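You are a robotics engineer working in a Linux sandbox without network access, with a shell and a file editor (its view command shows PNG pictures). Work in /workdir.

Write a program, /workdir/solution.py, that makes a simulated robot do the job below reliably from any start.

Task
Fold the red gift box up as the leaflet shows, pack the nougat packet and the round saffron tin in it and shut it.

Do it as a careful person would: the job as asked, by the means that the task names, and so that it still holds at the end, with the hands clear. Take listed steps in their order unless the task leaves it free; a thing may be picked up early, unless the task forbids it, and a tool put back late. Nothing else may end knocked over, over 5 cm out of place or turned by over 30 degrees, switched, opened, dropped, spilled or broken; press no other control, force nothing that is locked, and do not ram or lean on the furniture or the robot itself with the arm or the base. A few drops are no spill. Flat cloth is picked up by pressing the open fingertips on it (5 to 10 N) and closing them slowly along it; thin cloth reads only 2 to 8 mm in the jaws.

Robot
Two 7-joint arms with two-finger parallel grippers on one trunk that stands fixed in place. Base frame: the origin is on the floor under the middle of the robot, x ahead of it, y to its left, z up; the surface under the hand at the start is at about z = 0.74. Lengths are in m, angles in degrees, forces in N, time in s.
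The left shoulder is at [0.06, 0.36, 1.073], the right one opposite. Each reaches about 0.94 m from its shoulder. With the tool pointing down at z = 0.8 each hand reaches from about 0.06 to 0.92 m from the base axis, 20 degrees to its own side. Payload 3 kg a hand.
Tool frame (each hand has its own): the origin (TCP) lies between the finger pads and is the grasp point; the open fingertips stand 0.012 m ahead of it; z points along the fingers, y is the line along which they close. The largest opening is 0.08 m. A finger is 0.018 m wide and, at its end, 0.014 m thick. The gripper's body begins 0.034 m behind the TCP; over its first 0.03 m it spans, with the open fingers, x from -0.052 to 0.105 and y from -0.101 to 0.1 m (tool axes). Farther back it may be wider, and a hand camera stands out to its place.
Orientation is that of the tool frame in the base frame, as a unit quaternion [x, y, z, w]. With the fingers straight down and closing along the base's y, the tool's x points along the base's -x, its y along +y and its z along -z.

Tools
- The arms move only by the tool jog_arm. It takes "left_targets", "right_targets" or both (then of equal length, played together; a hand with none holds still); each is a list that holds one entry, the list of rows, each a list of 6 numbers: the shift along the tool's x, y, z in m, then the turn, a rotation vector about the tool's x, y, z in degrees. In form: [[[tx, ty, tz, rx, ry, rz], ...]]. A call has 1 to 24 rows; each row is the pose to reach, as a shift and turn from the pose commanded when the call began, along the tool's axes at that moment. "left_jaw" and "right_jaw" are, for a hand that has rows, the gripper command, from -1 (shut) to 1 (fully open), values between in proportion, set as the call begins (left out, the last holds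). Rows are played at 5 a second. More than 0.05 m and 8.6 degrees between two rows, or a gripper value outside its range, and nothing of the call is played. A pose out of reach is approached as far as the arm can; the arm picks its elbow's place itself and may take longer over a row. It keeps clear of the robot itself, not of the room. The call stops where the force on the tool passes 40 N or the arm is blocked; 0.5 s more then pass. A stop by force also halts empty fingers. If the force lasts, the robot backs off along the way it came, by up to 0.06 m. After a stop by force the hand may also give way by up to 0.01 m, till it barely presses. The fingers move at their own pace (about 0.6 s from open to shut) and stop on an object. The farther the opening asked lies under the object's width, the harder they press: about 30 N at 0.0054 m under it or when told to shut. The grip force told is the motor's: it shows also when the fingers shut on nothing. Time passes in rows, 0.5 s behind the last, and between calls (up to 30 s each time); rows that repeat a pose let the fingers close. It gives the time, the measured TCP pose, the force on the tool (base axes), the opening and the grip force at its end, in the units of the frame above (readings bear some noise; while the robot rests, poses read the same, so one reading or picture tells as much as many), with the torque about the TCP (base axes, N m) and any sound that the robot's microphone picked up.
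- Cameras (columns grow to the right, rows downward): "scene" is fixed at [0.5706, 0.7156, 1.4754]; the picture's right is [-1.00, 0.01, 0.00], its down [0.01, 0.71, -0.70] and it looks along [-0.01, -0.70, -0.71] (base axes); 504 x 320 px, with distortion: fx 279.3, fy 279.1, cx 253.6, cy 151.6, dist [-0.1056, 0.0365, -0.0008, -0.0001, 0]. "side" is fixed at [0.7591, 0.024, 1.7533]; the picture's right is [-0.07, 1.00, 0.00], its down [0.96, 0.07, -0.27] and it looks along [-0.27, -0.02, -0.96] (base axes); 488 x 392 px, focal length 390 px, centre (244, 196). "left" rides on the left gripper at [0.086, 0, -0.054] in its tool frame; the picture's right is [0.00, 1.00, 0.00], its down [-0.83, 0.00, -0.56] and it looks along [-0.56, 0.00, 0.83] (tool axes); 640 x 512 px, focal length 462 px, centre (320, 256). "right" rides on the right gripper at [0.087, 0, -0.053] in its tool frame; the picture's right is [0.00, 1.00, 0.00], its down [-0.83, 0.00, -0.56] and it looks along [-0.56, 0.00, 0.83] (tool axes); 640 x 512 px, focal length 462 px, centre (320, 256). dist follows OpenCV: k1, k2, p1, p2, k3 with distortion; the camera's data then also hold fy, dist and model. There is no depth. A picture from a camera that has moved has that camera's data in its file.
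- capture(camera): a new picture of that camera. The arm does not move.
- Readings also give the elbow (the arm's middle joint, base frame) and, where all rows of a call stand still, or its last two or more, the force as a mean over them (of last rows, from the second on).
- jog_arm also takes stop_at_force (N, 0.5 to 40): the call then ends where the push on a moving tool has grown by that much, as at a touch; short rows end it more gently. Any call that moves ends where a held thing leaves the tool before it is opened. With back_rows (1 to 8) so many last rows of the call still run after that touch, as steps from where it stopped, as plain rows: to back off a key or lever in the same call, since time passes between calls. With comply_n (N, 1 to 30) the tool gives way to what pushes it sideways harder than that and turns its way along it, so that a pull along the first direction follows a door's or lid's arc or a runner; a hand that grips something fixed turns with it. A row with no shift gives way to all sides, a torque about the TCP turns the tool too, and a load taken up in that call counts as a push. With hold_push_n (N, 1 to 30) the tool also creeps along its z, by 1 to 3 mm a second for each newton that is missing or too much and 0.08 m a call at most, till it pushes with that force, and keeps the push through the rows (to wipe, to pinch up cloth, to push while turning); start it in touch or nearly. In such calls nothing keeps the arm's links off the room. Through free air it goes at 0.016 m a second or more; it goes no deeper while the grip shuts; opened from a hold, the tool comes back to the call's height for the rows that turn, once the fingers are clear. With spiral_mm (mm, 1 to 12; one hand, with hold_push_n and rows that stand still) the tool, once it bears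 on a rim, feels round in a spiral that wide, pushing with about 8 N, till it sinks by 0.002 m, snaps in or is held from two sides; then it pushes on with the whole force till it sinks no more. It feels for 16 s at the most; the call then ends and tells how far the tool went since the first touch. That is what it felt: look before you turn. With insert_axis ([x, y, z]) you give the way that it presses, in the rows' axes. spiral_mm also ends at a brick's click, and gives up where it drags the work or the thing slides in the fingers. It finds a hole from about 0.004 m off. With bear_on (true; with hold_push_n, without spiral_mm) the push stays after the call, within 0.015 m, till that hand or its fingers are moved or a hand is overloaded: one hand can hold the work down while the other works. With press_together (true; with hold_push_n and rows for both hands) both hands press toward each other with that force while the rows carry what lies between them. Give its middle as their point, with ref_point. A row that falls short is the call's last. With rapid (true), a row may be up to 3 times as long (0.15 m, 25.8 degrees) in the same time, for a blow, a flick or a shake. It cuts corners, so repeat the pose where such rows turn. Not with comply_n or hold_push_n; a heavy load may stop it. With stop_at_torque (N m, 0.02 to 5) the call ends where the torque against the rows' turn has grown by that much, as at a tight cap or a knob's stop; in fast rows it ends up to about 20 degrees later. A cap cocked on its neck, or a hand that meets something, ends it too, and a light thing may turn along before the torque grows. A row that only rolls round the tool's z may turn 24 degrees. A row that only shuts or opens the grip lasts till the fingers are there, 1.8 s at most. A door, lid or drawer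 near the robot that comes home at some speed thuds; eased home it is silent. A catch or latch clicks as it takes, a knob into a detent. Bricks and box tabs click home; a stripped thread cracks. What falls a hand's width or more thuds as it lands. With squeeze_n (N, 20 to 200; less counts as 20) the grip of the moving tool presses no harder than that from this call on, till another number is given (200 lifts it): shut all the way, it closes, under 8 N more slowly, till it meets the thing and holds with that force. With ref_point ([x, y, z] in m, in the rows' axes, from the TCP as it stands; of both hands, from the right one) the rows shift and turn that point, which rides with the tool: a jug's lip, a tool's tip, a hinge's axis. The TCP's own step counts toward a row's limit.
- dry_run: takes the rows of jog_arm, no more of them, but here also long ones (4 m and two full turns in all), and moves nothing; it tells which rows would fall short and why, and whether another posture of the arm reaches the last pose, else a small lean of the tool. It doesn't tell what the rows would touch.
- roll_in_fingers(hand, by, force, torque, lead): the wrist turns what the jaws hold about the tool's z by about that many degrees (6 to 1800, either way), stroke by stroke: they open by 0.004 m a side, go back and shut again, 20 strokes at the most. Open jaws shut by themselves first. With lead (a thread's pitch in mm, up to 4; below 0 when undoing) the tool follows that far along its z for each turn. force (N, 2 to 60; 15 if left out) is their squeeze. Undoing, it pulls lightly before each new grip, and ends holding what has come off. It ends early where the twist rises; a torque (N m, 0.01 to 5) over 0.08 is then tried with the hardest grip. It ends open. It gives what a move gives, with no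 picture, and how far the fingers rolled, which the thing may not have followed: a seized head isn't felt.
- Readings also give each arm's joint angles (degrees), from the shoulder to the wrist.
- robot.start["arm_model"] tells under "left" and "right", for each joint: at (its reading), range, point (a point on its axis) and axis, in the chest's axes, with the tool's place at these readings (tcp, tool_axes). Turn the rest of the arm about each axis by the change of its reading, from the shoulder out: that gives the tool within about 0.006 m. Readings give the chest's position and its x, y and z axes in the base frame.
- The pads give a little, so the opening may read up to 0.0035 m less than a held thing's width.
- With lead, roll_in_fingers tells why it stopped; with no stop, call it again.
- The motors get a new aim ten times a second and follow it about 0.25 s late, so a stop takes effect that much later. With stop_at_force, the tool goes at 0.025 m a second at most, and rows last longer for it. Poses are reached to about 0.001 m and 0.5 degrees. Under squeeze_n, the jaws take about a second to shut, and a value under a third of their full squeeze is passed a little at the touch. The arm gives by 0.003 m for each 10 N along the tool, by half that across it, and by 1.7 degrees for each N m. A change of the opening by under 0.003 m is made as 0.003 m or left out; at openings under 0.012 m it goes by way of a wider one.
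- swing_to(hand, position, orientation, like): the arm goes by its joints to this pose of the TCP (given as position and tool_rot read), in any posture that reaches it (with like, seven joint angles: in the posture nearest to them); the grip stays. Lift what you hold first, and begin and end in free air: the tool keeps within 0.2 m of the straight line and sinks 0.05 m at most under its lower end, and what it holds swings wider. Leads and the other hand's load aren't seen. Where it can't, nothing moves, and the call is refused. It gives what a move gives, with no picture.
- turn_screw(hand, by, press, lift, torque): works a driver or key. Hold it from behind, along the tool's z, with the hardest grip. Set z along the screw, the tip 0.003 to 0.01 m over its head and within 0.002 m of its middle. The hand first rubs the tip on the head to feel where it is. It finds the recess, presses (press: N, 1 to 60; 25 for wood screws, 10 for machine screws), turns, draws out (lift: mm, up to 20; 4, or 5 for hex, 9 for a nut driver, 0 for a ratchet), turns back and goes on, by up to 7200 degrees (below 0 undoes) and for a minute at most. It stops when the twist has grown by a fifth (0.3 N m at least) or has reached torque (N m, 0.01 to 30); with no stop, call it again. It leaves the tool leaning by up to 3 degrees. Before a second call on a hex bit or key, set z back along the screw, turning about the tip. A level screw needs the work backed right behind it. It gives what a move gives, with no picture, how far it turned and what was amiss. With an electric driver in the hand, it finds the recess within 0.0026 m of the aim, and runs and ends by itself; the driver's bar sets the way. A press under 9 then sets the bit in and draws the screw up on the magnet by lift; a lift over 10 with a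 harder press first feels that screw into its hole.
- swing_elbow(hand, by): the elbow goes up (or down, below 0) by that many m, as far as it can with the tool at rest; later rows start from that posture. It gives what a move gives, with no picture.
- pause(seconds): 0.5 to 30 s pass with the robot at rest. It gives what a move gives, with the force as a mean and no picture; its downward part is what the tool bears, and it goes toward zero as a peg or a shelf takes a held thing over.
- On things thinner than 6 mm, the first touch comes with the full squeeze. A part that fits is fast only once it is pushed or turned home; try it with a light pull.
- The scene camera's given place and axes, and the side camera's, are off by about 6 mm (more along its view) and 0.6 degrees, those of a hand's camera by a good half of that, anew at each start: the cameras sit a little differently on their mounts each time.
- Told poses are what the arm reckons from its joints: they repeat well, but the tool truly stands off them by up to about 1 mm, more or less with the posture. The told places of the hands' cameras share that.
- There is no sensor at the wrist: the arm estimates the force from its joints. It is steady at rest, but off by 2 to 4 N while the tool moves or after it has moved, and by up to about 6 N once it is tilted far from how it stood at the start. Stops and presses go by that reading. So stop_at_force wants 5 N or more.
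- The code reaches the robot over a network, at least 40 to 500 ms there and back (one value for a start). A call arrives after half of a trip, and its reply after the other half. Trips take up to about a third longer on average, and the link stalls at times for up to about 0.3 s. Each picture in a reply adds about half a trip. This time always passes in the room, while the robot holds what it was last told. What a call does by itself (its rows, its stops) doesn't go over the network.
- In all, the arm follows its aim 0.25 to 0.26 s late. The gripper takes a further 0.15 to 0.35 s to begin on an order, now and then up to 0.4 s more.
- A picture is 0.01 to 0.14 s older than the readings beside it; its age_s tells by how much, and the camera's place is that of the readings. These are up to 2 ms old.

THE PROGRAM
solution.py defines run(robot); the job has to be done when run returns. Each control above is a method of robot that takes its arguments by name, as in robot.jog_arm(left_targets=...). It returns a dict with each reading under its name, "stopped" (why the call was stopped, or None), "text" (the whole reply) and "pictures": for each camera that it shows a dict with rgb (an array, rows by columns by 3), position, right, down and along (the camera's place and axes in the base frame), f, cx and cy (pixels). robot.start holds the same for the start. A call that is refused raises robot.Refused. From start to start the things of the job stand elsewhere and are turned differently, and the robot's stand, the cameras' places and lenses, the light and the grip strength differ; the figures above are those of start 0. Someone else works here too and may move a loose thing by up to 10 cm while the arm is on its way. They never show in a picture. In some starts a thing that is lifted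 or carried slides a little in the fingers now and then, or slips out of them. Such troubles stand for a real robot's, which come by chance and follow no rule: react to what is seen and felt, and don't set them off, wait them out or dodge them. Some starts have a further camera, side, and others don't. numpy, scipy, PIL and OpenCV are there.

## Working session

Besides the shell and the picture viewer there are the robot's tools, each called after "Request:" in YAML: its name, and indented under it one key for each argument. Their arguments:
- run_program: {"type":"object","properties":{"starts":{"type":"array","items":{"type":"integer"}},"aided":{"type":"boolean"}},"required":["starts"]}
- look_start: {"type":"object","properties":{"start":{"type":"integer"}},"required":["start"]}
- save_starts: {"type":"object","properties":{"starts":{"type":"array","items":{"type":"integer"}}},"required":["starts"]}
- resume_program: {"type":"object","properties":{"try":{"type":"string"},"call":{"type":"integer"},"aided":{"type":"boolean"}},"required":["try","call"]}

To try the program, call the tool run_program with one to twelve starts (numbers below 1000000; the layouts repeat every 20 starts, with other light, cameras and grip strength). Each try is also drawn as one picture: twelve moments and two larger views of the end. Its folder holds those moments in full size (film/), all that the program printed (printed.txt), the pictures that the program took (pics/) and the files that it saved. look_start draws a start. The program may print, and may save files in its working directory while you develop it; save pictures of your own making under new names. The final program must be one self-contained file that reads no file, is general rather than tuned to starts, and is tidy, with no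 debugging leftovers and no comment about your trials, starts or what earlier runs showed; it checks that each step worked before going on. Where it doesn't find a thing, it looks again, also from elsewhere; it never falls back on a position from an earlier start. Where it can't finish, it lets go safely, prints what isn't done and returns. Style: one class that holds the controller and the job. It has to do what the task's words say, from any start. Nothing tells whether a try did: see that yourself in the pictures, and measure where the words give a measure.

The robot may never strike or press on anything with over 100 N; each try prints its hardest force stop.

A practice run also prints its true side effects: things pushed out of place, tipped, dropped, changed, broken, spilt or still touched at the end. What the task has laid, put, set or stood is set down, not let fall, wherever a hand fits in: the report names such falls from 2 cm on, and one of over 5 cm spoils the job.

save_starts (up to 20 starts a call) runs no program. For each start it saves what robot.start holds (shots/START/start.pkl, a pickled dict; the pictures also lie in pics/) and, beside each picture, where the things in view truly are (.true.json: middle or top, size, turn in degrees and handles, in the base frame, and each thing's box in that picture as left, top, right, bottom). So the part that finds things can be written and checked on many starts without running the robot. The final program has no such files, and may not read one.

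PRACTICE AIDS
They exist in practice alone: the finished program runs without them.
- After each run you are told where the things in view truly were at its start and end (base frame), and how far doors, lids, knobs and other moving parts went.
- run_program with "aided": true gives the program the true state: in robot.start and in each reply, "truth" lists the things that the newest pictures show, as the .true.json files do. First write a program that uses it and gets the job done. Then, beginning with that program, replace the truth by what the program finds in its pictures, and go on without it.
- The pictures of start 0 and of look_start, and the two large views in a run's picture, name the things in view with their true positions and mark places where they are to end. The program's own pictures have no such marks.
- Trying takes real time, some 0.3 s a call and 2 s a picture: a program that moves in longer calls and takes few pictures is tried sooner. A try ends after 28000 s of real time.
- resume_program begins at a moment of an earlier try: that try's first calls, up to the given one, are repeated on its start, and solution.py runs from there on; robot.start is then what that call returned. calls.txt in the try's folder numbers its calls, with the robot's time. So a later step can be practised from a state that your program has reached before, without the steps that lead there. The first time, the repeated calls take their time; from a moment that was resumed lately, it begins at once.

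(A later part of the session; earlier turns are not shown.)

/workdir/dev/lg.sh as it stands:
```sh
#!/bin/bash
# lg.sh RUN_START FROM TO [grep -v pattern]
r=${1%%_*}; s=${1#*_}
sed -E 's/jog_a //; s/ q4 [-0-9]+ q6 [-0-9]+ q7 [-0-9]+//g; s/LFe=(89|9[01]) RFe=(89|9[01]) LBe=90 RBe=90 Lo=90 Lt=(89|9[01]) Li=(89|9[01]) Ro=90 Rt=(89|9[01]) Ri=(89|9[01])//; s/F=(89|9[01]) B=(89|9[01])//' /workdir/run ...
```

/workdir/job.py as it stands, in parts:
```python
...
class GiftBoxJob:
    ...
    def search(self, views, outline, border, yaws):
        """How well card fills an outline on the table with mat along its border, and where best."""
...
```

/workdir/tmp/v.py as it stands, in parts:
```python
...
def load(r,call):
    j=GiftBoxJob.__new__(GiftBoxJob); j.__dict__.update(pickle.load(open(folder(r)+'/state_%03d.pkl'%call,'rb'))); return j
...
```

Request:
run_program:
  starts: [2,4,1,7,13,15]
  aided: true

```text
start 2: the program ran to its end; ended at 996 s after 519 calls; force stops 4, the hardest at 40 N; side effects: none; picture: runs/097_start2/film.png
truly, at the start (base frame, m): red gift box middle [0.48, 0.201, 0.741], turned 26.0 degrees; nougat packet middle [0.524, -0.049, 0.759], turned -94.0 degrees; red gift box inside top [0.478, 0.204, 0.742], turned 26.0 degrees; round saffron tin middle [0.427, -0.049, 0.758], turned -82.0 degrees; red gift box right back ear middle [0.54, 0.325, 0.741], turned to 0.0 degrees (shut 90.0, open 0.0); red gift box right outer wall middle [0.585, 0.251, 0.741], turned to -0.0 degrees (shut 90.0, open 0.0); red gift box right wall top middle [0.615, 0.266, 0.741], turned to 0.0 degrees (shut 90.0, open 0.0); red gift box back wall middle [0.442, 0.279, 0.741], turned to -0.0 degrees (shut 90.0, open 0.0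); red gift box right lid wing middle [0.495, 0.401, 0.741], turned to 0.0 degrees (shut 90.0, open 0.0); red gift box right inner wall middle [0.645, 0.28, 0.741], turned to 0.0 degrees (shut 90.0, open 0.0); gift board middle [0.479, -0.049, 0.744], turned -90.0 degrees; red gift box lid middle [0.405, 0.357, 0.741], turned to 0.0 degrees (shut 90.0, open 0.0); red gift box right front ear middle [0.614, 0.171, 0.741], turned to -0.0 degrees (shut 90.0, open 0.0); red gift box front wall middle [0.517, 0.123, 0.741], turned to 0.0 degrees (shut 90.0, open 0.0); red gift box left back ear middle [0.345, 0.231, 0.741], turned to 0.0 degrees (shut 90.0, open 0.0); red gift box tuck flap middle [0.369, 0.431, 0.741], turned to -0.0 degrees (shut 90.0, open 0.0)
truly, at the end (base frame, m): red gift box middle [0.482, 0.215, 0.741], turned -90.0 degrees; nougat packet middle [0.491, 0.243, 0.752], turned 180.0 degrees; red gift box inside top [0.486, 0.215, 0.742], turned -90.0 degrees; round saffron tin middle [0.481, 0.186, 0.751], turned -82.0 degrees; red gift box left wall top middle [0.482, 0.299, 0.803], turned to 94.6 degrees (shut 90.0, open 0.0); red gift box right wall top middle [0.481, 0.131, 0.803], turned to 88.5 degrees (shut 90.0, open 0.0); red gift box left lid wing middle [0.482, 0.292, 0.778], turned to 91.6 degrees (shut 90.0, open 0.0); red gift box left outer wall middle [0.482, 0.301, 0.772], turned to 89.6 degrees (shut 90.0, open 0.0); red gift box left front ear middle [0.451, 0.299, 0.771], turned to 89.5 degrees (shut 90.0, open 0.0); red gift box left inner wall middle [0.482, 0.296, 0.772], turned to 84.7 degrees (shut 90.0, open 0.0); red gift box lid middle [0.482, 0.215, 0.801], turned to 91.5 degrees (shut 90.0, open 0.0); red gift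 box right front ear middle [0.45, 0.131, 0.771], turned to 89.5 degrees (shut 90.0, open 0.0); red gift box left back ear middle [0.513, 0.298, 0.77], turned to 89.5 degrees (shut 90.0, open 0.0); red gift box right lid wing middle [0.481, 0.139, 0.778], turned to 94.9 degrees (shut 90.0, open 0.0); red gift box right outer wall middle [0.481, 0.129, 0.772], turned to 89.6 degrees (shut 90.0, open 0.0); red gift box right inner wall middle [0.481, 0.134, 0.773], turned to 90.8 degrees (shut 90.0, open 0.0)
truly, parts that move: red gift box right back ear turns from 90 (shut) to 0 (open) degrees: 0 at the start, -25.6 to 156.5 on the way, 89.5 at the end; red gift box right outer wall turns from 90 (shut) to 0 (open) degrees: -0 at the start, -1 to 90.5 on the way, 89.6 at the end; red gift box right wall top turns from 90 (shut) to 0 (open) degrees: 0 at the start, -0.4 to 89.8 on the way, 88.5 at the end; red gift box back wall turns from 90 (shut) to 0 (open) degrees: -0 at the start, -0 to 151 on the way, 90.7 at the end; red gift box right lid wing turns from 90 (shut) to 0 (open) degrees: 0 at the start, 0 to 161.4 on the way, 94.9 at the end; red gift box right inner wall turns from 90 (shut) to 0 (open) degrees: 0 at the start, 0 to 140.9 on the way, 90.8 at the end; red gift box lid turns from 90 (shut) to 0 (open) degrees: 0 at the start, -23.6 to 91.5 on the way, 91.5 at the end; red gift box right front ear turns from 90 (shut) to 0 (open) degrees: -0 at the start, -14 to 164 on the way, 89.5 at the end
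STOP 29 ['drag_blank:539', 'fetch_blank:562'] stopped in row 6 (left hand): the force on the tool passed its limit at 40 N (the readings
STOP 56 ['feel_mat:286', 'drag_blank:537', 'fetch_blank:562'] stopped in row 7 (left hand): the force on the tool passed its limit at 40 N (the readings
STOP 94 ['drag_blank:539', 'fetch_blank:562'] stopped in row 20 (left hand): the force on the tool passed its limit at 40 N (the reading
STOP 161 ['lift_edge:680', 'fold_front_wall:705'] stopped in row 6 (left hand): the force on the tool passed its limit at 40 N (the readings
== 519 t996 end [+2 +0 +0] F=89 B=91 lid=92 tuck=88 LFe=90 RFe=90 LBe=90 RBe=90 Lo=90 Lt=95 Li=85 Ro=90 Rt=88 Ri=91 Lw=92 Rw=95 nou[-26   9  12] rou[31 -1 11]

start 4: the program ran to its end; ended at 851 s after 448 calls; force stops 0; side effects: none; picture: runs/097_start4/film.png
truly, at the start (base frame, m): red gift box middle [0.469, 0.129, 0.741], turned -33.0 degrees; nougat packet middle [0.623, -0.387, 0.759], turned -169.0 degrees; red gift box inside top [0.471, 0.132, 0.742], turned -33.0 degrees; round saffron tin middle [0.598, -0.293, 0.758], turned -157.0 degrees; red gift box right back ear middle [0.606, 0.142, 0.741], turned to 0.0 degrees (shut 90.0, open 0.0); red gift box right lid wing middle [0.648, 0.22, 0.741], turned to 0.0 degrees (shut 90.0, open 0.0); red gift box back wall middle [0.516, 0.202, 0.741], turned to -0.0 degrees (shut 90.0, open 0.0); red gift box right outer wall middle [0.567, 0.065, 0.741], turned to -0.0 degrees (shut 90.0, open 0.0); red gift box right wall top middle [0.595, 0.047, 0.741], turned to 0.0 degrees (shut 90.0, open 0.0); red gift box lid middle [0.563, 0.274, 0.741], turned to 0.0 degrees (shut 90.0, open 0.0); red gift box right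 inner wall middle [0.623, 0.029, 0.741], turned to 0.0 degrees (shut 90.0, open 0.0); gift board middle [0.611, -0.343, 0.744], turned -165.0 degrees; red gift box tuck flap middle [0.608, 0.343, 0.741], turned to -0.0 degrees (shut 90.0, open 0.0); red gift box right front ear middle [0.514, -0.002, 0.741], turned to -0.0 degrees (shut 90.0, open 0.0); red gift box left lid wing middle [0.479, 0.33, 0.741], turned to 0.0 degrees (shut 90.0, open 0.0); red gift box left back ear middle [0.425, 0.259, 0.741], turned to 0.0 degrees (shut 90.0, open 0.0)
truly, at the end (base frame, m): red gift box middle [0.483, 0.216, 0.741], turned -93.0 degrees; nougat packet middle [0.493, 0.245, 0.752], turned 177.0 degrees; red gift box inside top [0.487, 0.215, 0.742], turned -93.0 degrees; round saffron tin middle [0.481, 0.186, 0.751], turned -160.0 degrees; red gift box left wall top middle [0.488, 0.299, 0.803], turned to 91.8 degrees (shut 90.0, open 0.0); red gift box right wall top middle [0.478, 0.132, 0.803], turned to 91.0 degrees (shut 90.0, open 0.0); red gift box left lid wing middle [0.488, 0.291, 0.778], turned to 95.4 degrees (shut 90.0, open 0.0); red gift box left front ear middle [0.457, 0.301, 0.771], turned to 89.5 degrees (shut 90.0, open 0.0); red gift box left outer wall middle [0.488, 0.301, 0.772], turned to 89.6 degrees (shut 90.0, open 0.0); red gift box left inner wall middle [0.488, 0.296, 0.772], turned to 87.5 degrees (shut 90.0, open 0.0); red gift box lid middle [0.483, 0.216, 0.801], turned to 91.3 degrees (shut 90.0, open 0.0); red gift box right front ear middle [0.447, 0.134, 0.771], turned to 89.5 degrees (shut 90.0, open 0.0); red gift box left back ear middle [0.519, 0.297, 0.77], turned to 89.5 degrees (shut 90.0, open 0.0); red gift box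 right lid wing middle [0.478, 0.138, 0.778], turned to 89.6 degrees (shut 90.0, open 0.0); red gift box right outer wall middle [0.478, 0.13, 0.772], turned to 89.6 degrees (shut 90.0, open 0.0); red gift box right inner wall middle [0.478, 0.135, 0.772], turned to 88.3 degrees (shut 90.0, open 0.0)
truly, parts that move: red gift box right back ear turns from 90 (shut) to 0 (open) degrees: 0 at the start, -23.2 to 155.5 on the way, 89.5 at the end; red gift box right lid wing turns from 90 (shut) to 0 (open) degrees: 0 at the start, 0 to 165.2 on the way, 89.6 at the end; red gift box back wall turns from 90 (shut) to 0 (open) degrees: -0 at the start, -0.1 to 150.3 on the way, 90.9 at the end; red gift box right outer wall turns from 90 (shut) to 0 (open) degrees: -0 at the start, -2.6 to 90.5 on the way, 89.6 at the end; red gift box right wall top turns from 90 (shut) to 0 (open) degrees: 0 at the start, -0.4 to 92.2 on the way, 91 at the end; red gift box lid turns from 90 (shut) to 0 (open) degrees: 0 at the start, -22.5 to 91.5 on the way, 91.3 at the end; red gift box right inner wall turns from 90 (shut) to 0 (open) degrees: 0 at the start, -0.5 to 141.5 on the way, 88.3 at the end; red gift box tuck flap turns from 90 (shut) to 0 (open) degrees: -0 at the start, -35.6 to 121 on the way, 88.3 at the end
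== 448 t851 end [-1 -1 +1] F=89 B=91 lid=91 tuck=88 LFe=90 RFe=90 LBe=90 RBe=90 Lo=90 Lt=92 Li=88 Ro=90 Rt=91 Ri=88 Lw=95 Rw=90 nou[-30   7  12] rou[29 -1 11]

start 1: the program ran to its end; ended at 855 s after 460 calls; force stops 0; side effects: none; picture: runs/097_start1/film.png
truly, at the start (base frame, m): red gift box middle [0.554, 0.267, 0.741], turned -104.0 degrees; nougat packet middle [0.62, -0.028, 0.759], turned 31.0 degrees; red gift box inside top [0.558, 0.266, 0.742], turned -104.0 degrees; round saffron tin middle [0.676, -0.107, 0.758], turned 43.0 degrees; red gift box left front ear middle [0.498, 0.393, 0.741], turned to -0.0 degrees (shut 90.0, open 0.0); red gift box front wall middle [0.47, 0.289, 0.741], turned to 0.0 degrees (shut 90.0, open 0.0); red gift box left outer wall middle [0.583, 0.381, 0.741], turned to -0.0 degrees (shut 90.0, open 0.0); red gift box left wall top middle [0.591, 0.413, 0.741], turned to 0.0 degrees (shut 90.0, open 0.0); red gift box left inner wall middle [0.599, 0.445, 0.741], turned to 0.0 degrees (shut 90.0, open 0.0); red gift box left back ear middle [0.663, 0.351, 0.741], turned to 0.0 degrees (shut 90.0, open 0.0); red gift box back wall middle [0.638, 0.246, 0.741], turned to -0.0 degrees (shut 90.0, open 0.0); red gift box right front ear middle [0.444, 0.184, 0.741], turned to -0.0 degrees (shut 90.0, open 0.0); red gift box right outer wall middle [0.525, 0.154, 0.741], turned to -0.0 degrees (shut 90.0, open 0.0); red gift box right inner wall middle [0.508, 0.09, 0.741], turned to 0.0 degrees (shut 90.0, open 0.0); gift board middle [0.646, -0.065, 0.744], turned 35.0 degrees; red gift box right wall top middle [0.516, 0.122, 0.741], turned to 0.0 degrees (shut 90.0, open 0.0)
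truly, at the end (base frame, m): red gift box middle [0.486, 0.215, 0.741], turned -91.0 degrees; nougat packet middle [0.491, 0.242, 0.752], turned -1.0 degrees; red gift box inside top [0.49, 0.215, 0.742], turned -91.0 degrees; round saffron tin middle [0.486, 0.186, 0.751], turned 43.0 degrees; red gift box left wall top middle [0.487, 0.299, 0.803], turned to 92.4 degrees (shut 90.0, open 0.0); red gift box right wall top middle [0.484, 0.132, 0.803], turned to 89.6 degrees (shut 90.0, open 0.0); red gift box left lid wing middle [0.487, 0.291, 0.778], turned to 94.1 degrees (shut 90.0, open 0.0); red gift box left outer wall middle [0.487, 0.301, 0.772], turned to 89.6 degrees (shut 90.0, open 0.0); red gift box left front ear middle [0.456, 0.3, 0.771], turned to 89.5 degrees (shut 90.0, open 0.0); red gift box left inner wall middle [0.487, 0.296, 0.772], turned to 86.9 degrees (shut 90.0, open 0.0); red gift box lid middle [0.486, 0.215, 0.801], turned to 91.4 degrees (shut 90.0, open 0.0); red gift box right front ear middle [0.453, 0.132, 0.771], turned to 89.5 degrees (shut 90.0, open 0.0); red gift box left back ear middle [0.518, 0.298, 0.77], turned to 89.5 degrees (shut 90.0, open 0.0); red gift box right lid wing middle [0.484, 0.14, 0.778], turned to 94.2 degrees (shut 90.0, open 0.0); red gift box right outer wall middle [0.484, 0.129, 0.772], turned to 89.6 degrees (shut 90.0, open 0.0); red gift box right inner wall middle [0.484, 0.135, 0.773], turned to 89.8 degrees (shut 90.0, open 0.0)
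truly, parts that move: red gift box left front ear turns from 90 (shut) to 0 (open) degrees: -0 at the start, -19.1 to 160.5 on the way, 89.5 at the end; red gift box front wall turns from 90 (shut) to 0 (open) degrees: 0 at the start, 0 to 146.1 on the way, 89.4 at the end; red gift box left outer wall turns from 90 (shut) to 0 (open) degrees: -0 at the start, -0.6 to 90.5 on the way, 89.6 at the end; red gift box left wall top turns from 90 (shut) to 0 (open) degrees: 0 at the start, -0.4 to 93.1 on the way, 92.4 at the end; red gift box left inner wall turns from 90 (shut) to 0 (open) degrees: 0 at the start, 0 to 141 on the way, 86.9 at the end; red gift box left back ear turns from 90 (shut) to 0 (open) degrees: 0 at the start, -24.4 to 155.3 on the way, 89.5 at the end; red gift box back wall turns from 90 (shut) to 0 (open) degrees: -0 at the start, -0 to 150.6 on the way, 90.7 at the end; red gift box right front ear turns from 90 (shut) to 0 (open) degrees: -0 at the start, -19.1 to 163.8 on the way, 89.5 at the end
== 460 t854 end [+2 -1 +0] F=89 B=91 lid=91 tuck=88 LFe=90 RFe=90 LBe=90 RBe=90 Lo=90 Lt=92 Li=87 Ro=90 Rt=90 Ri=90 Lw=94 Rw=94 nou[-25   4  12] rou[31  0 11]

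start 7: the program ran to its end; ended at 434 s after 249 calls; force stops 1, the hardest at 40 N; side effects: none; picture: runs/097_start7/film.png
truly, at the start (base frame, m): red gift box middle [0.511, 0.16, 0.741], turned -30.0 degrees; nougat packet middle [0.658, -0.121, 0.759], turned -120.0 degrees; red gift box inside top [0.513, 0.164, 0.742], turned -30.0 degrees; round saffron tin middle [0.571, -0.079, 0.758], turned -108.0 degrees; gift board middle [0.618, -0.102, 0.744], turned -116.0 degrees; red gift box lid middle [0.597, 0.31, 0.741], turned to 0.0 degrees (shut 90.0, open 0.0); red gift box tuck flap middle [0.639, 0.381, 0.741], turned to -0.0 degrees (shut 90.0, open 0.0); red gift box right lid wing middle [0.685, 0.261, 0.741], turned to 0.0 degrees (shut 90.0, open 0.0); red gift box back wall middle [0.554, 0.236, 0.741], turned to -0.0 degrees (shut 90.0, open 0.0); red gift box left lid wing middle [0.511, 0.361, 0.741], turned to 0.0 degrees (shut 90.0, open 0.0); red gift box right front ear middle [0.562, 0.032, 0.741], turned to -0.0 degrees (shut 90.0, open 0.0); red gift box right back ear middle [0.647, 0.18, 0.741], turned to 0.0 degrees (shut 90.0, open 0.0); red gift box left back ear middle [0.46, 0.288, 0.741], turned to 0.0 degrees (shut 90.0, open 0.0); red gift box right inner wall middle [0.67, 0.069, 0.741], turned to 0.0 degrees (shut 90.0, open 0.0); red gift box right wall top middle [0.641, 0.085, 0.741], turned to 0.0 degrees (shut 90.0, open 0.0); red gift box right outer wall middle [0.612, 0.102, 0.741], turned to -0.0 degrees (shut 90.0, open 0.0)
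truly, at the end (base frame, m): red gift box middle [0.555, 0.276, 0.741], turned -85.0 degrees; nougat packet middle [0.658, -0.121, 0.759], turned -120.0 degrees; red gift box inside top [0.559, 0.277, 0.742], turned -85.0 degrees; round saffron tin middle [0.571, -0.079, 0.758], turned -108.0 degrees; red gift box tuck flap middle [0.609, 0.281, 0.941], turned to 2.2 degrees (shut 90.0, open 0.0); red gift box left lid wing middle [0.601, 0.382, 0.859], turned to 0.9 degrees (shut 90.0, open 0.0); red gift box lid middle [0.611, 0.282, 0.858], turned to 1.3 degrees (shut 90.0, open 0.0); red gift box right lid wing middle [0.621, 0.181, 0.859], turned to 0.0 degrees (shut 90.0, open 0.0); red gift box left inner wall middle [0.546, 0.371, 0.802], turned to 75.6 degrees (shut 90.0, open 0.0); red gift box left wall top middle [0.543, 0.4, 0.792], turned to 38.3 degrees (shut 90.0, open 0.0); red gift box left front ear middle [0.514, 0.356, 0.771], turned to 89.2 degrees (shut 90.0, open 0.0); red gift box left back ear middle [0.578, 0.363, 0.771], turned to 89.4 degrees (shut 90.0, open 0.0); red gift box right front ear middle [0.53, 0.191, 0.771], turned to 92.1 degrees (shut 90.0, open 0.0); red gift box front wall middle [0.498, 0.271, 0.772], turned to 87.4 degrees (shut 90.0, open 0.0); red gift box left outer wall middle [0.545, 0.381, 0.765], turned to 51.5 degrees (shut 90.0, open 0.0); red gift box right back ear middle [0.594, 0.196, 0.771], turned to 88.5 degrees (shut 90.0, open 0.0)
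truly, parts that move: red gift box lid turns from 90 (shut) to 0 (open) degrees: 0 at the start, 0 to 10.8 on the way, 1.3 at the end; red gift box tuck flap turns from 90 (shut) to 0 (open) degrees: -0 at the start, -37.3 to 89.7 on the way, 2.2 at the end; red gift box right lid wing turns from 90 (shut) to 0 (open) degrees: 0 at the start, 0 to 0 on the way, 0 at the end; red gift box back wall turns from 90 (shut) to 0 (open) degrees: -0 at the start, -0 to 150.5 on the way, 89.2 at the end; red gift box left lid wing turns from 90 (shut) to 0 (open) degrees: 0 at the start, 0 to 0.9 on the way, 0.9 at the end; red gift box right front ear turns from 90 (shut) to 0 (open) degrees: -0 at the start, -20 to 160 on the way, 92.1 at the end; red gift box right back ear turns from 90 (shut) to 0 (open) degrees: 0 at the start, -23.9 to 152.3 on the way, 88.5 at the end; red gift box left back ear turns from 90 (shut) to 0 (open) degrees: 0 at the start, -23.9 to 155.7 on the way, 89.4 at the end
STOP 244 ['fold_side_wall:883', 'fold_left_wall:895'] stopped in row 5 (left hand): the force on the tool passed its limit at 40 N (the readings
TROUBLE fold_left_wall stopped in row 5 (left hand): the force on the tool passed its limit at 40 N (the readings are from after the stop); the commanded pose is now the measured one
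== 249 t434 end [-1 -1 -0] F=87 B=89 LFe=89 RFe=92 LBe=89 RBe=88 Lo=52 Lt=38 Li=76

start 13: the program ran to its end; ended at 980 s after 452 calls; force stops 1, the hardest at 40 N; side effects: none; picture: runs/097_start13/film.png
truly, at the start (base frame, m): red gift box middle [0.472, 0.203, 0.741], turned -7.0 degrees; nougat packet middle [0.494, -0.176, 0.759], turned 118.0 degrees; red gift box inside top [0.473, 0.207, 0.742], turned -7.0 degrees; round saffron tin middle [0.576, -0.125, 0.758], turned 130.0 degrees; gift board middle [0.532, -0.152, 0.744], turned 122.0 degrees; red gift box back wall middle [0.483, 0.29, 0.741], turned to -0.0 degrees (shut 90.0, open 0.0); red gift box lid middle [0.494, 0.375, 0.741], turned to 0.0 degrees (shut 90.0, open 0.0); red gift box right back ear middle [0.59, 0.274, 0.741], turned to 0.0 degrees (shut 90.0, open 0.0); red gift box left back ear middle [0.376, 0.302, 0.741], turned to 0.0 degrees (shut 90.0, open 0.0); red gift box right lid wing middle [0.595, 0.363, 0.741], turned to 0.0 degrees (shut 90.0, open 0.0); red gift box right outer wall middle [0.588, 0.188, 0.741], turned to -0.0 degrees (shut 90.0, open 0.0); red gift box left lid wing middle [0.395, 0.389, 0.741], turned to 0.0 degrees (shut 90.0, open 0.0); red gift box right front ear middle [0.568, 0.105, 0.741], turned to -0.0 degrees (shut 90.0, open 0.0); red gift box left outer wall middle [0.356, 0.218, 0.741], turned to -0.0 degrees (shut 90.0, open 0.0); red gift box right wall top middle [0.621, 0.184, 0.741], turned to 0.0 degrees (shut 90.0, open 0.0); red gift box tuck flap middle [0.505, 0.457, 0.741], turned to -0.0 degrees (shut 90.0, open 0.0)
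truly, at the end (base frame, m): red gift box middle [0.492, 0.213, 0.741], turned -91.0 degrees; nougat packet middle [0.497, 0.241, 0.752], turned 180.0 degrees; red gift box inside top [0.496, 0.213, 0.742], turned -91.0 degrees; round saffron tin middle [0.492, 0.183, 0.751], turned 130.0 degrees; red gift box left wall top middle [0.494, 0.297, 0.803], turned to 93.0 degrees (shut 90.0, open 0.0); red gift box right wall top middle [0.49, 0.13, 0.803], turned to 89.0 degrees (shut 90.0, open 0.0); red gift box left lid wing middle [0.494, 0.289, 0.778], turned to 94.7 degrees (shut 90.0, open 0.0); red gift box left front ear middle [0.462, 0.298, 0.771], turned to 89.5 degrees (shut 90.0, open 0.0); red gift box left outer wall middle [0.494, 0.299, 0.772], turned to 89.6 degrees (shut 90.0, open 0.0); red gift box left inner wall middle [0.494, 0.294, 0.772], turned to 86.3 degrees (shut 90.0, open 0.0); red gift box lid middle [0.492, 0.213, 0.801], turned to 91.3 degrees (shut 90.0, open 0.0); red gift box right front ear middle [0.458, 0.13, 0.771], turned to 89.5 degrees (shut 90.0, open 0.0); red gift box right lid wing middle [0.49, 0.138, 0.778], turned to 95.9 degrees (shut 90.0, open 0.0); red gift box left back ear middle [0.525, 0.296, 0.77], turned to 89.5 degrees (shut 90.0, open 0.0); red gift box right outer wall middle [0.49, 0.127, 0.772], turned to 89.6 degrees (shut 90.0, open 0.0); red gift box right inner wall middle [0.49, 0.132, 0.773], turned to 90.3 degrees (shut 90.0, open 0.0)
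truly, parts that move: red gift box back wall turns from 90 (shut) to 0 (open) degrees: -0 at the start, -0 to 150.4 on the way, 90.8 at the end; red gift box lid turns from 90 (shut) to 0 (open) degrees: 0 at the start, -20.4 to 91.5 on the way, 91.3 at the end; red gift box right back ear turns from 90 (shut) to 0 (open) degrees: 0 at the start, -23.8 to 155.5 on the way, 89.5 at the end; red gift box left back ear turns from 90 (shut) to 0 (open) degrees: 0 at the start, -23.8 to 155.9 on the way, 89.5 at the end; red gift box right lid wing turns from 90 (shut) to 0 (open) degrees: 0 at the start, 0 to 164.9 on the way, 95.9 at the end; red gift box right outer wall turns from 90 (shut) to 0 (open) degrees: -0 at the start, -8.6 to 90.5 on the way, 89.6 at the end; red gift box left lid wing turns from 90 (shut) to 0 (open) degrees: 0 at the start, 0 to 161 on the way, 94.7 at the end; red gift box right front ear turns from 90 (shut) to 0 (open) degrees: -0 at the start, -17.6 to 170.7 on the way, 89.5 at the end
STOP 29 ['drag_blank:539', 'fetch_blank:562'] stopped in row 10 (left hand): the force on the tool passed its limit at 40 N (the reading
== 452 t980 end [+1 -1 +1] F=89 B=91 lid=91 tuck=88 LFe=90 RFe=90 LBe=90 RBe=90 Lo=90 Lt=93 Li=86 Ro=90 Rt=89 Ri=90 Lw=95 Rw=96 nou[-27   4  12] rou[31  0 11]

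start 15: the program ran to its end; ended at 44 s after 29 calls; force stops 1, the hardest at 40 N; side effects: none; picture: runs/097_start15/film.png
truly, at the start (base frame, m): red gift box middle [0.44, 0.193, 0.741], turned -81.0 degrees; nougat packet middle [0.409, -0.1, 0.759], turned -32.0 degrees; red gift box inside top [0.444, 0.193, 0.742], turned -81.0 degrees; round saffron tin middle [0.364, -0.186, 0.758], turned -20.0 degrees; red gift box left back ear middle [0.508, 0.312, 0.741], turned to 0.0 degrees (shut 90.0, open 0.0); red gift box left lid wing middle [0.597, 0.318, 0.741], turned to 0.0 degrees (shut 90.0, open 0.0); red gift box back wall middle [0.526, 0.206, 0.741], turned to -0.0 degrees (shut 90.0, open 0.0); red gift box lid middle [0.611, 0.218, 0.741], turned to -0.0 degrees (shut 90.0, open 0.0); red gift box left outer wall middle [0.423, 0.308, 0.741], turned to -0.0 degrees (shut 90.0, open 0.0); red gift box left wall top middle [0.418, 0.341, 0.741], turned to 0.0 degrees (shut 90.0, open 0.0); red gift box left inner wall middle [0.413, 0.374, 0.741], turned to 0.0 degrees (shut 90.0, open 0.0); red gift box tuck flap middle [0.693, 0.231, 0.741], turned to -0.0 degrees (shut 90.0, open 0.0); red gift box left front ear middle [0.34, 0.287, 0.741], turned to -0.0 degrees (shut 90.0, open 0.0); red gift box right back ear middle [0.541, 0.098, 0.741], turned to 0.0 degrees (shut 90.0, open 0.0); gift board middle [0.388, -0.14, 0.744], turned -28.0 degrees; red gift box right lid wing middle [0.627, 0.119, 0.741], turned to 0.0 degrees (shut 90.0, open 0.0)
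truly, at the end (base frame, m): red gift box middle [0.44, 0.193, 0.741], turned -81.0 degrees; nougat packet middle [0.409, -0.1, 0.759], turned -32.0 degrees; red gift box inside top [0.444, 0.193, 0.742], turned -81.0 degrees; round saffron tin middle [0.364, -0.186, 0.758], turned -20.0 degrees; gift box leaflet middle [0.842, 0.334, 0.873], turned -75.0 degrees; red gift box right front ear middle [0.372, 0.073, 0.741], turned to -0.0 degrees (shut 90.0, open 0.0); red gift box left lid wing middle [0.597, 0.318, 0.741], turned to 0.0 degrees (shut 90.0, open 0.0); red gift box right wall top middle [0.463, 0.044, 0.741], turned to 0.0 degrees (shut 90.0, open 0.0); red gift box right inner wall middle [0.467, 0.012, 0.741], turned to 0.0 degrees (shut 90.0, open 0.0); red gift box right outer wall middle [0.458, 0.077, 0.741], turned to -0.0 degrees (shut 90.0, open 0.0); red gift box tuck flap middle [0.693, 0.231, 0.741], turned to -0.0 degrees (shut 90.0, open 0.0); red gift box lid middle [0.611, 0.218, 0.741], turned to -0.0 degrees (shut 90.0, open 0.0); red gift box front wall middle [0.355, 0.18, 0.741], turned to 0.0 degrees (shut 90.0, open 0.0); gift board middle [0.388, -0.14, 0.744], turned -28.0 degrees; red gift box left back ear middle [0.508, 0.312, 0.741], turned to 0.0 degrees (shut 90.0, open 0.0); red gift box right back ear middle [0.541, 0.098, 0.741], turned to 0.0 degrees (shut 90.0, open 0.0)
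truly, parts that move: red gift box left back ear turns from 90 (shut) to 0 (open) degrees: 0 at the start, 0 to 0 on the way, 0 at the end; red gift box left lid wing turns from 90 (shut) to 0 (open) degrees: 0 at the start, 0 to 0 on the way, 0 at the end; red gift box back wall turns from 90 (shut) to 0 (open) degrees: -0 at the start, -0 to -0 on the way, -0 at the end; red gift box lid turns from 90 (shut) to 0 (open) degrees: -0 at the start, -0 to -0 on the way, -0 at the end; red gift box left outer wall turns from 90 (shut) to 0 (open) degrees: -0 at the start, -0 to -0 on the way, -0 at the end; red gift box left wall top turns from 90 (shut) to 0 (open) degrees: 0 at the start, 0 to 0 on the way, 0 at the end; red gift box left inner wall turns from 90 (shut) to 0 (open) degrees: 0 at the start, 0 to 0 on the way, 0 at the end; red gift box tuck flap turns from 90 (shut) to 0 (open) degrees: -0 at the start, -0 to -0 on the way, -0 at the end
STOP 25 ['drag_blank:533', 'fetch_blank:562'] stopped in row 1 (left hand): the force on the tool passed its limit at 40 N (the readings
TROUBLE fetch_blank stopped in row 1 (left hand): the force on the tool passed its limit at 40 N (the readings are from after the stop); the commanded pose is now the measured one
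== 29 t43 end [-1 -0 +1]
```

```bash
cd /workdir; cp -r src src_097; W=330 dev/lg.sh 97_15 13 29 | sed -E 's/>> stopped in row ([0-9]+)[^[]*/STOP \1 /' | cut -c1-170; W=330 dev/lg.sh 97_7 232 246 | sed -E 's/>> stopped in row ([0-9]+)[^[]*/STOP \1 /; s/fold_side_wall//' | cut -c1-170; python - <<'E'
import glob,re
for f in sorted(glob.glob('runs/097*/log.txt')):
    L=open(f).read(); parts=re.split(r'\n(?=#)',L)
    st='';seq=[]
    for p in parts:
        m=re.findall(r'\n      (\[.*)',p)
        h=p.split('\n')[0]
        if m: st=m[-1]
        if 'fold_side_wall' in h and re.search(r' w[4-9] ',h):
            F=re.search(r'p\[(.*?)\] F\[(.*?)\] (w\d+)',h); s='R' if float(F.group(1).split()[0])>0 else 'L'
            seq.append('z%s F%s %s t%s%s'%(F.group(1).split()[2],F.group(2).split()[2],F.group(3),re.search(s+r't=(\d+)',st).group(1),'!' if 'click' in p else ''))
        elif seq: print(f[5:-8],s,', '.join(seq)); seq=[]
E
```

```text
#13 hover:458 l p[-132 30 180] F[-1 2 2] w0 r p[135 -10 180] F[0 1 0] w0
#14 pause survey_blank:550
#15 survey_blank:550 left
#16 survey_blank:550 right fit 762 [440.4 192.7 -81.6] [-0 -0 +1] l [-1.6 -1.6 -1.2 3.6 3.3 1.9] r [0.8 2.1 -3.1 -1.1 -0.4 2.3]
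#17 hover:458 l p[-93 250 152] F[-3 0 1] w0 r p[155 -81 152] F[-1 1 1] w0 [-0 -0 +1]
#18 pause drag_blank:529
#19 drag_blank:529 left
#20 drag_blank:529 right fit 212 [440.4 192.8 -81.5] [-0 -0 +1]
#21 drag_blank:533 l p[-93 251 52] F[-1 1 2] w0 r p[154 -82 53] F[0 1 0] w0
#22 pause drag_blank:529
#23 drag_blank:529 left
#24 drag_blank:529 right fit 67 [440.5 192.3 -81.6] [-1 -0 +1]
#25 drag_blank:533 l p[-94 250 21] F[-2 2 1] w7 r p[155 -82 21] F[-1 0 0] w0 STOP 1 [-1 -0 +1] TROUBLE fetch_blank stopped in row 1 (left hand): the force on the tool pas
#26 clear_hands:1154 l p[-93 250 22] F[-2 2 2] w37
#27 rise:292 l p[-94 249 250] F[0 2 -1] w37
#28 clear_hands:1154 r p[155 -81 22] F[-1 0 0] w30
#29 rise:292 r p[155 -82 250] F[0 1 -1] w30
#232 :874 l p[-63 -3 69] F[-1 0 2] w52 [+0 +0 -0] LFe=94 RFe=92 LBe=91 RBe=88 Lo=90 Lt=11 Li=92
#233 :874 l p[-66 -3 51] F[-2 0 2] w44 [+0 +0 -0] LFe=94 RFe=92 LBe=91 RBe=88 Lo=90 Lt=10 Li=117
#234 :874 l p[-72 -3 40] F[-1 -1 3] w31 [+0 +0 -0] LFe=90 RFe=92 LBe=90 RBe=88 Lo=89 Lt=10 Li=136
#235 :874 l p[-77 -3 35] F[0 0 3] w23 [-1 +0 +1] LFe=90 RFe=92 LBe=90 RBe=88 Lo=90 Lt=16 Li=142
#236 :874 l p[-81 -3 33] F[1 -1 2] w14 [-1 -1 +1] LFe=90 RFe=92 LBe=90 RBe=88 Lo=90 Lt=35 Li=133
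#237 :879 l p[-84 -3 33] F[0 0 2] w12 STOP 3 [-1 -1 +1] LFe=90 RFe=92 LBe=90 RBe=88 Lo=90 Lt=48 Li=127
#238 :879 r p[44 -56 50] F[0 0 6] w2 [-1 -1 +1] LFe=90 RFe=92 LBe=90 RBe=88 Lo=90 Lt=50 Li=128
#239 :879 l p[-84 -3 33] F[0 0 1] w7 STOP 5 [-1 -1 +1] LFe=90 RFe=92 LBe=90 RBe=88 Lo=90 Lt=52 Li=126
#240 :879 r p[44 -56 50] F[1 -1 6] w2
#241 :883 l p[-84 -2 32] F[-3 -5 15] w8 [-1 -1 +1] LFe=90 RFe=92 LBe=90 RBe=88 Lo=90 Lt=61 Li=117
#242 :883 l p[-84 -2 31] F[-6 -8 32] w8 [-1 -1 +1] LFe=90 RFe=92 LBe=90 RBe=88 Lo=90 Lt=74 Li=104
#243 :883 l p[-84 -2 31] F[-5 -7 29] w8
#244 :883 l p[-84 -1 31] F[-1 1 7] w7 STOP 5 [-1 +0 -0] LFe=90 RFe=92 LBe=90 RBe=88 Lo=90 Lt=70 Li=110
#245 :883 r p[44 -56 50] F[3 2 5] w2 TROUBLE fold_left_wall stopped in row 5 (left hand): the force on the tool passed its limit at 40 N (the readings are from after the 
#246 clear_hands:1154 l p[-83 -1 32] F[-1 1 7] w37 [-1 +0 -0] LFe=90 RFe=92 LBe=90 RBe=88 Lo=90 Lt=67 Li=94
097_start1 L z33 F-1 w7 t51, z31 F16 w8 t68, z31 F29 w8 t74, z31 F30 w8 t74, z31 F29 w8 t74, z31 F32 w7 t74, z31 F16 w6 t78, z30 F28 w6 t88!
097_start1 R z33 F1 w7 t52, z32 F14 w8 t60, z31 F31 w8 t73, z31 F30 w8 t74, z31 F30 w8 t74, z31 F30 w8 t74, z31 F13 w6 t78, z30 F30 w6 t80, z30 F30 w6 t82, z30 F30 w6 t84, z30 F28 w9 t91!
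097_start13 L z33 F0 w6 t53
097_start13 L z33 F1 w7 t52, z32 F14 w8 t64, z31 F30 w8 t74, z31 F30 w8 t74, z31 F30 w8 t74, z31 F30 w7 t74, z31 F14 w6 t77, z31 F30 w6 t80, z30 F30 w6 t83, z30 F30 w6 t87, z30 F30 w9 t90!
097_start13 R z32 F-1 w7 t52
097_start13 R z33 F-2 w7 t53, z31 F15 w8 t66, z31 F30 w8 t73, z31 F30 w8 t73, z31 F30 w8 t73, z31 F30 w8 t73, z31 F14 w6 t77, z30 F29 w6 t80, z30 F29 w6 t83, z30 F29 w6 t87!
097_start2 L z32 F-1 w8 t51
097_start2 L z30 F14 w7 t90!
097_start2 R z33 F0 w8 t51
097_start2 R z33 F-1 w8 t51, z30 F13 w6 t90!
097_start4 L z33 F-4 w6 t53
097_start4 L z33 F-4 w6 t53, z33 F14 w6 t54, z29 F31 w9 t92!
097_start4 R z33 F-1 w7 t52, z29 F15 w8 t65, z28 F30 w8 t74, z28 F30 w8 t74, z28 F30 w8 t74, z28 F29 w8 t75, z28 F15 w6 t77, z28 F30 w6 t77, z28 F31 w6 t78, z28 F30 w6 t79, z27 F27 w9 t92!
097_start7 L z33 F1 w7 t52
097_start7 L z32 F15 w8 t61, z31 F32 w8 t74, z31 F29 w8 t74, z31 F7 w7 t70
```

```bash
cd /workdir; for r in 097_start15:25 097_start2:29 097_start2:56 097_start2:94 097_start13:29; do d=${r%:*}; n=${r#*:}; echo == $r; grep -E -A1 "^#($((n-1))|$n) " runs/$d/log.txt | cut -c1-200; grep -E "^ *$n[ .:]" runs/$d/calls.txt | cut -c1-200; done; ls runs/097_start15 runs/097_start15/film; grep fit runs/097_start2/log.txt | head -14 | cut -c1-60
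```

```text
== 097_start15:25
#24 captu drag_blank:529 right
   fit 67 [440.5 192.3 -81.6] [-1 -0 +1] 
#25 jog_a drag_blank:533 | l p[-94 250  21] F[-2  2  1] w7 q4 110 q6 31 q7 -70 | r p[155 -82  21] F[-1  0  0] w0 q4 134 q6 19 q7 -36
   >> stopped in row 1 (left hand): the force on the tool passed its limit at 40 N (the readings are from after the stop); the commanded pose is now the measured one
25 33.5 s jog_arm
== 097_start2:29
#28 jog_a drag_blank:538 | l p[ 93 250  12] F[-1  0  2] w0 q4 151 q6 6 q7 5 | r p[-154  -82   13] F[-1  0  1] w0 q4 129 q6 19 q7 33
#29 jog_a drag_blank:539 | l p[ 91 241  12] F[-1  1  1] w0 q4 151 q6 6 q7 5 | r p[-150  -69   13] F[-1  0  0] w0 q4 127 q6 20 q7 35
   >> stopped in row 6 (left hand): the force on the tool passed its limit at 40 N (the readings are from after the stop); the commanded pose is now the measured one
29 38.5 s jog_arm
== 097_start2:56
#55 jog_a drag_blank:533 | l p[ 93 250  18] F[0 2 1] w0 q4 151 q6 8 q7 2 | r p[-154  -80   19] F[-1  1  0] w0 q4 130 q6 19 q7 32
      [-0 -0 -0] 
#56 jog_a feel_mat:286 | l p[ 93 250  12] F[0 1 0] w0 q4 150 q6 7 q7 2
   >> stopped in row 7 (left hand): the force on the tool passed its limit at 40 N (the readings are from after the stop); the commanded pose is now the measured one
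56 73.1 s jog_arm
== 097_start2:94
#93 jog_a drag_blank:538 | l p[-93 250  12] F[-1  1 -1] w0 q4 165 q6 -3 q7 -24 | r p[153 -81  13] F[-1  0  0] w0 q4 66 q6 52 q7 -130
#94 jog_a drag_blank:539 | l p[-28 261  12] F[-2  0  1] w0 q4 154 q6 5 q7 -31 | r p[ 123 -103   13] F[-1  1 -1] w0 q4 81 q6 45 q7 -115
   >> stopped in row 20 (left hand): the force on the tool passed its limit at 40 N (the readings are from after the stop); the commanded pose is now the measured one
94 136.1 s jog_arm
== 097_start13:29
#28 jog_a drag_blank:538 | l p[-93 250  12] F[-1 -1  1] w0 q4 158 q6 2 q7 -39 | r p[154 -81  12] F[1 0 1] w0 q4 78 q6 49 q7 -117
#29 jog_a drag_blank:539 | l p[-71 254  13] F[1 1 0] w0 q4 154 q6 4 q7 -40 | r p[138 -80  12] F[1 0 0] w0 q4 82 q6 46 q7 -111
   >> stopped in row 10 (left hand): the force on the tool passed its limit at 40 N (the readings are from after the stop); the commanded pose is now the measured one
29 46.4 s jog_arm
runs/097_start15:
calls.txt
film
film.png
log.txt
pics
printed.txt
solution.py
state_029.pkl

runs/097_start15/film:
00_0s.png
01_3s.png
02_3s.png
03_8s.png
04_13s.png
05_18s.png
06_18s.png
07_25s.png
08_31s.png
09_38s.png
10_38s.png
11_44s.png
   fit 107 [479.3 202.2  25.4] [+0 -1 +1] 
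   fit 618 [479.4 201.   25.8] [+0 -0 +0]  l [-1.1  1.9 -3. 
   fit 132 [479.1 200.9  25.6] [+1 -0 +0] 
   fit 70 [479.5 200.8  25.6] [+1 -0 +0] 
   fit 116 [479.9 202.   25.9] [-1 +0 -1] 
   fit 610 [478.4 202.   25.2] [+1 -0 -0]  l [-1.3  1.9 -3.1
   fit 134 [478.2 202.3  25.1] [+1 -1 -0] 
   fit 70 [478.9 202.2  25. ] [-0 -0 -0] 
   fit 100 [465.1 226.7   1.7] [-1 +0 -1] 
   fit 702 [463.4 227.2   1. ] [+1 -0 +0]  l [-0.7  1.8 -2.8
   fit 197 [463.8 227.    1.1] [+0 -0 -0] 
   fit 66 [464.4 227.3   1.1] [-0 -0 -0] 
   fit 163 [462.5 229.7 -11.6] [-0 -1 -0] 
   fit 685 [461.7 229.  -11.8] [+0 +0 -0]  l [-0.9  1.5 -3. 
```

```bash
cd /workdir; python - <<'E'
import cv2,glob,numpy as np,json
fs=['runs/097_start15/film/08_31s.png','runs/097_start15/film/09_38s.png']+sorted(glob.glob('runs/097_start15/pics/*left.png'))[-1:]+sorted(glob.glob('runs/097_start15/pics/000_side.png'))
ims=[cv2.resize(cv2.imread(f),(640,480)) for f in fs]; ims+= [ims[0]*0]*(4-len(ims))
cv2.imwrite('tmp/a.png',np.vstack([np.hstack(ims[:2]),np.hstack(ims[2:])]))
for s in range(20):
    d={}
    for f in glob.glob(f'shots/{s}/pics/*.true.json'):
        x=json.load(open(f)); x=x if isinstance(x,list) else x.get('things',x)
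        d.update({t['name']:t for t in x})
    print(s,[(k[-8:],t['centre'],t['size'],t['yaw']) for k,t in d.items() if not k.startswith(('red gift','nougat','round','gift board'))], d['red gift box']['centre'][:2],d['red gift box']['yaw'])
E
```

```text
0 [] [0.552, 0.146] -9.0
1 [] [0.554, 0.267] -104.0
2 [] [0.48, 0.201] 26.0
3 [] [0.462, 0.219] -78.0
4 [] [0.469, 0.129] -33.0
5 [(' leaflet', [0.881, 0.085, 0.873], [0.42, 0.193, 0.265], -101.0)] [0.458, 0.129] -120.0
6 [(' leaflet', [0.913, 0.098, 0.873], [0.42, 0.193, 0.265], -77.0)] [0.495, 0.1] -81.0
7 [] [0.511, 0.16] -30.0
8 [] [0.465, 0.233] -112.0
9 [] [0.414, 0.266] -109.0
10 [] [0.566, 0.224] -49.0
11 [(' leaflet', [0.886, 0.037, 0.873], [0.42, 0.193, 0.265], -77.0)] [0.454, 0.089] -99.0
12 [] [0.533, 0.158] -37.0
13 [] [0.472, 0.203] -7.0
14 [] [0.456, 0.185] -59.0
15 [] [0.44, 0.193] -81.0
16 [] [0.565, 0.16] -143.0
17 [] [0.436, 0.295] -136.0
18 [] [0.486, 0.177] -86.0
19 [] [0.524, 0.275] 10.0
```

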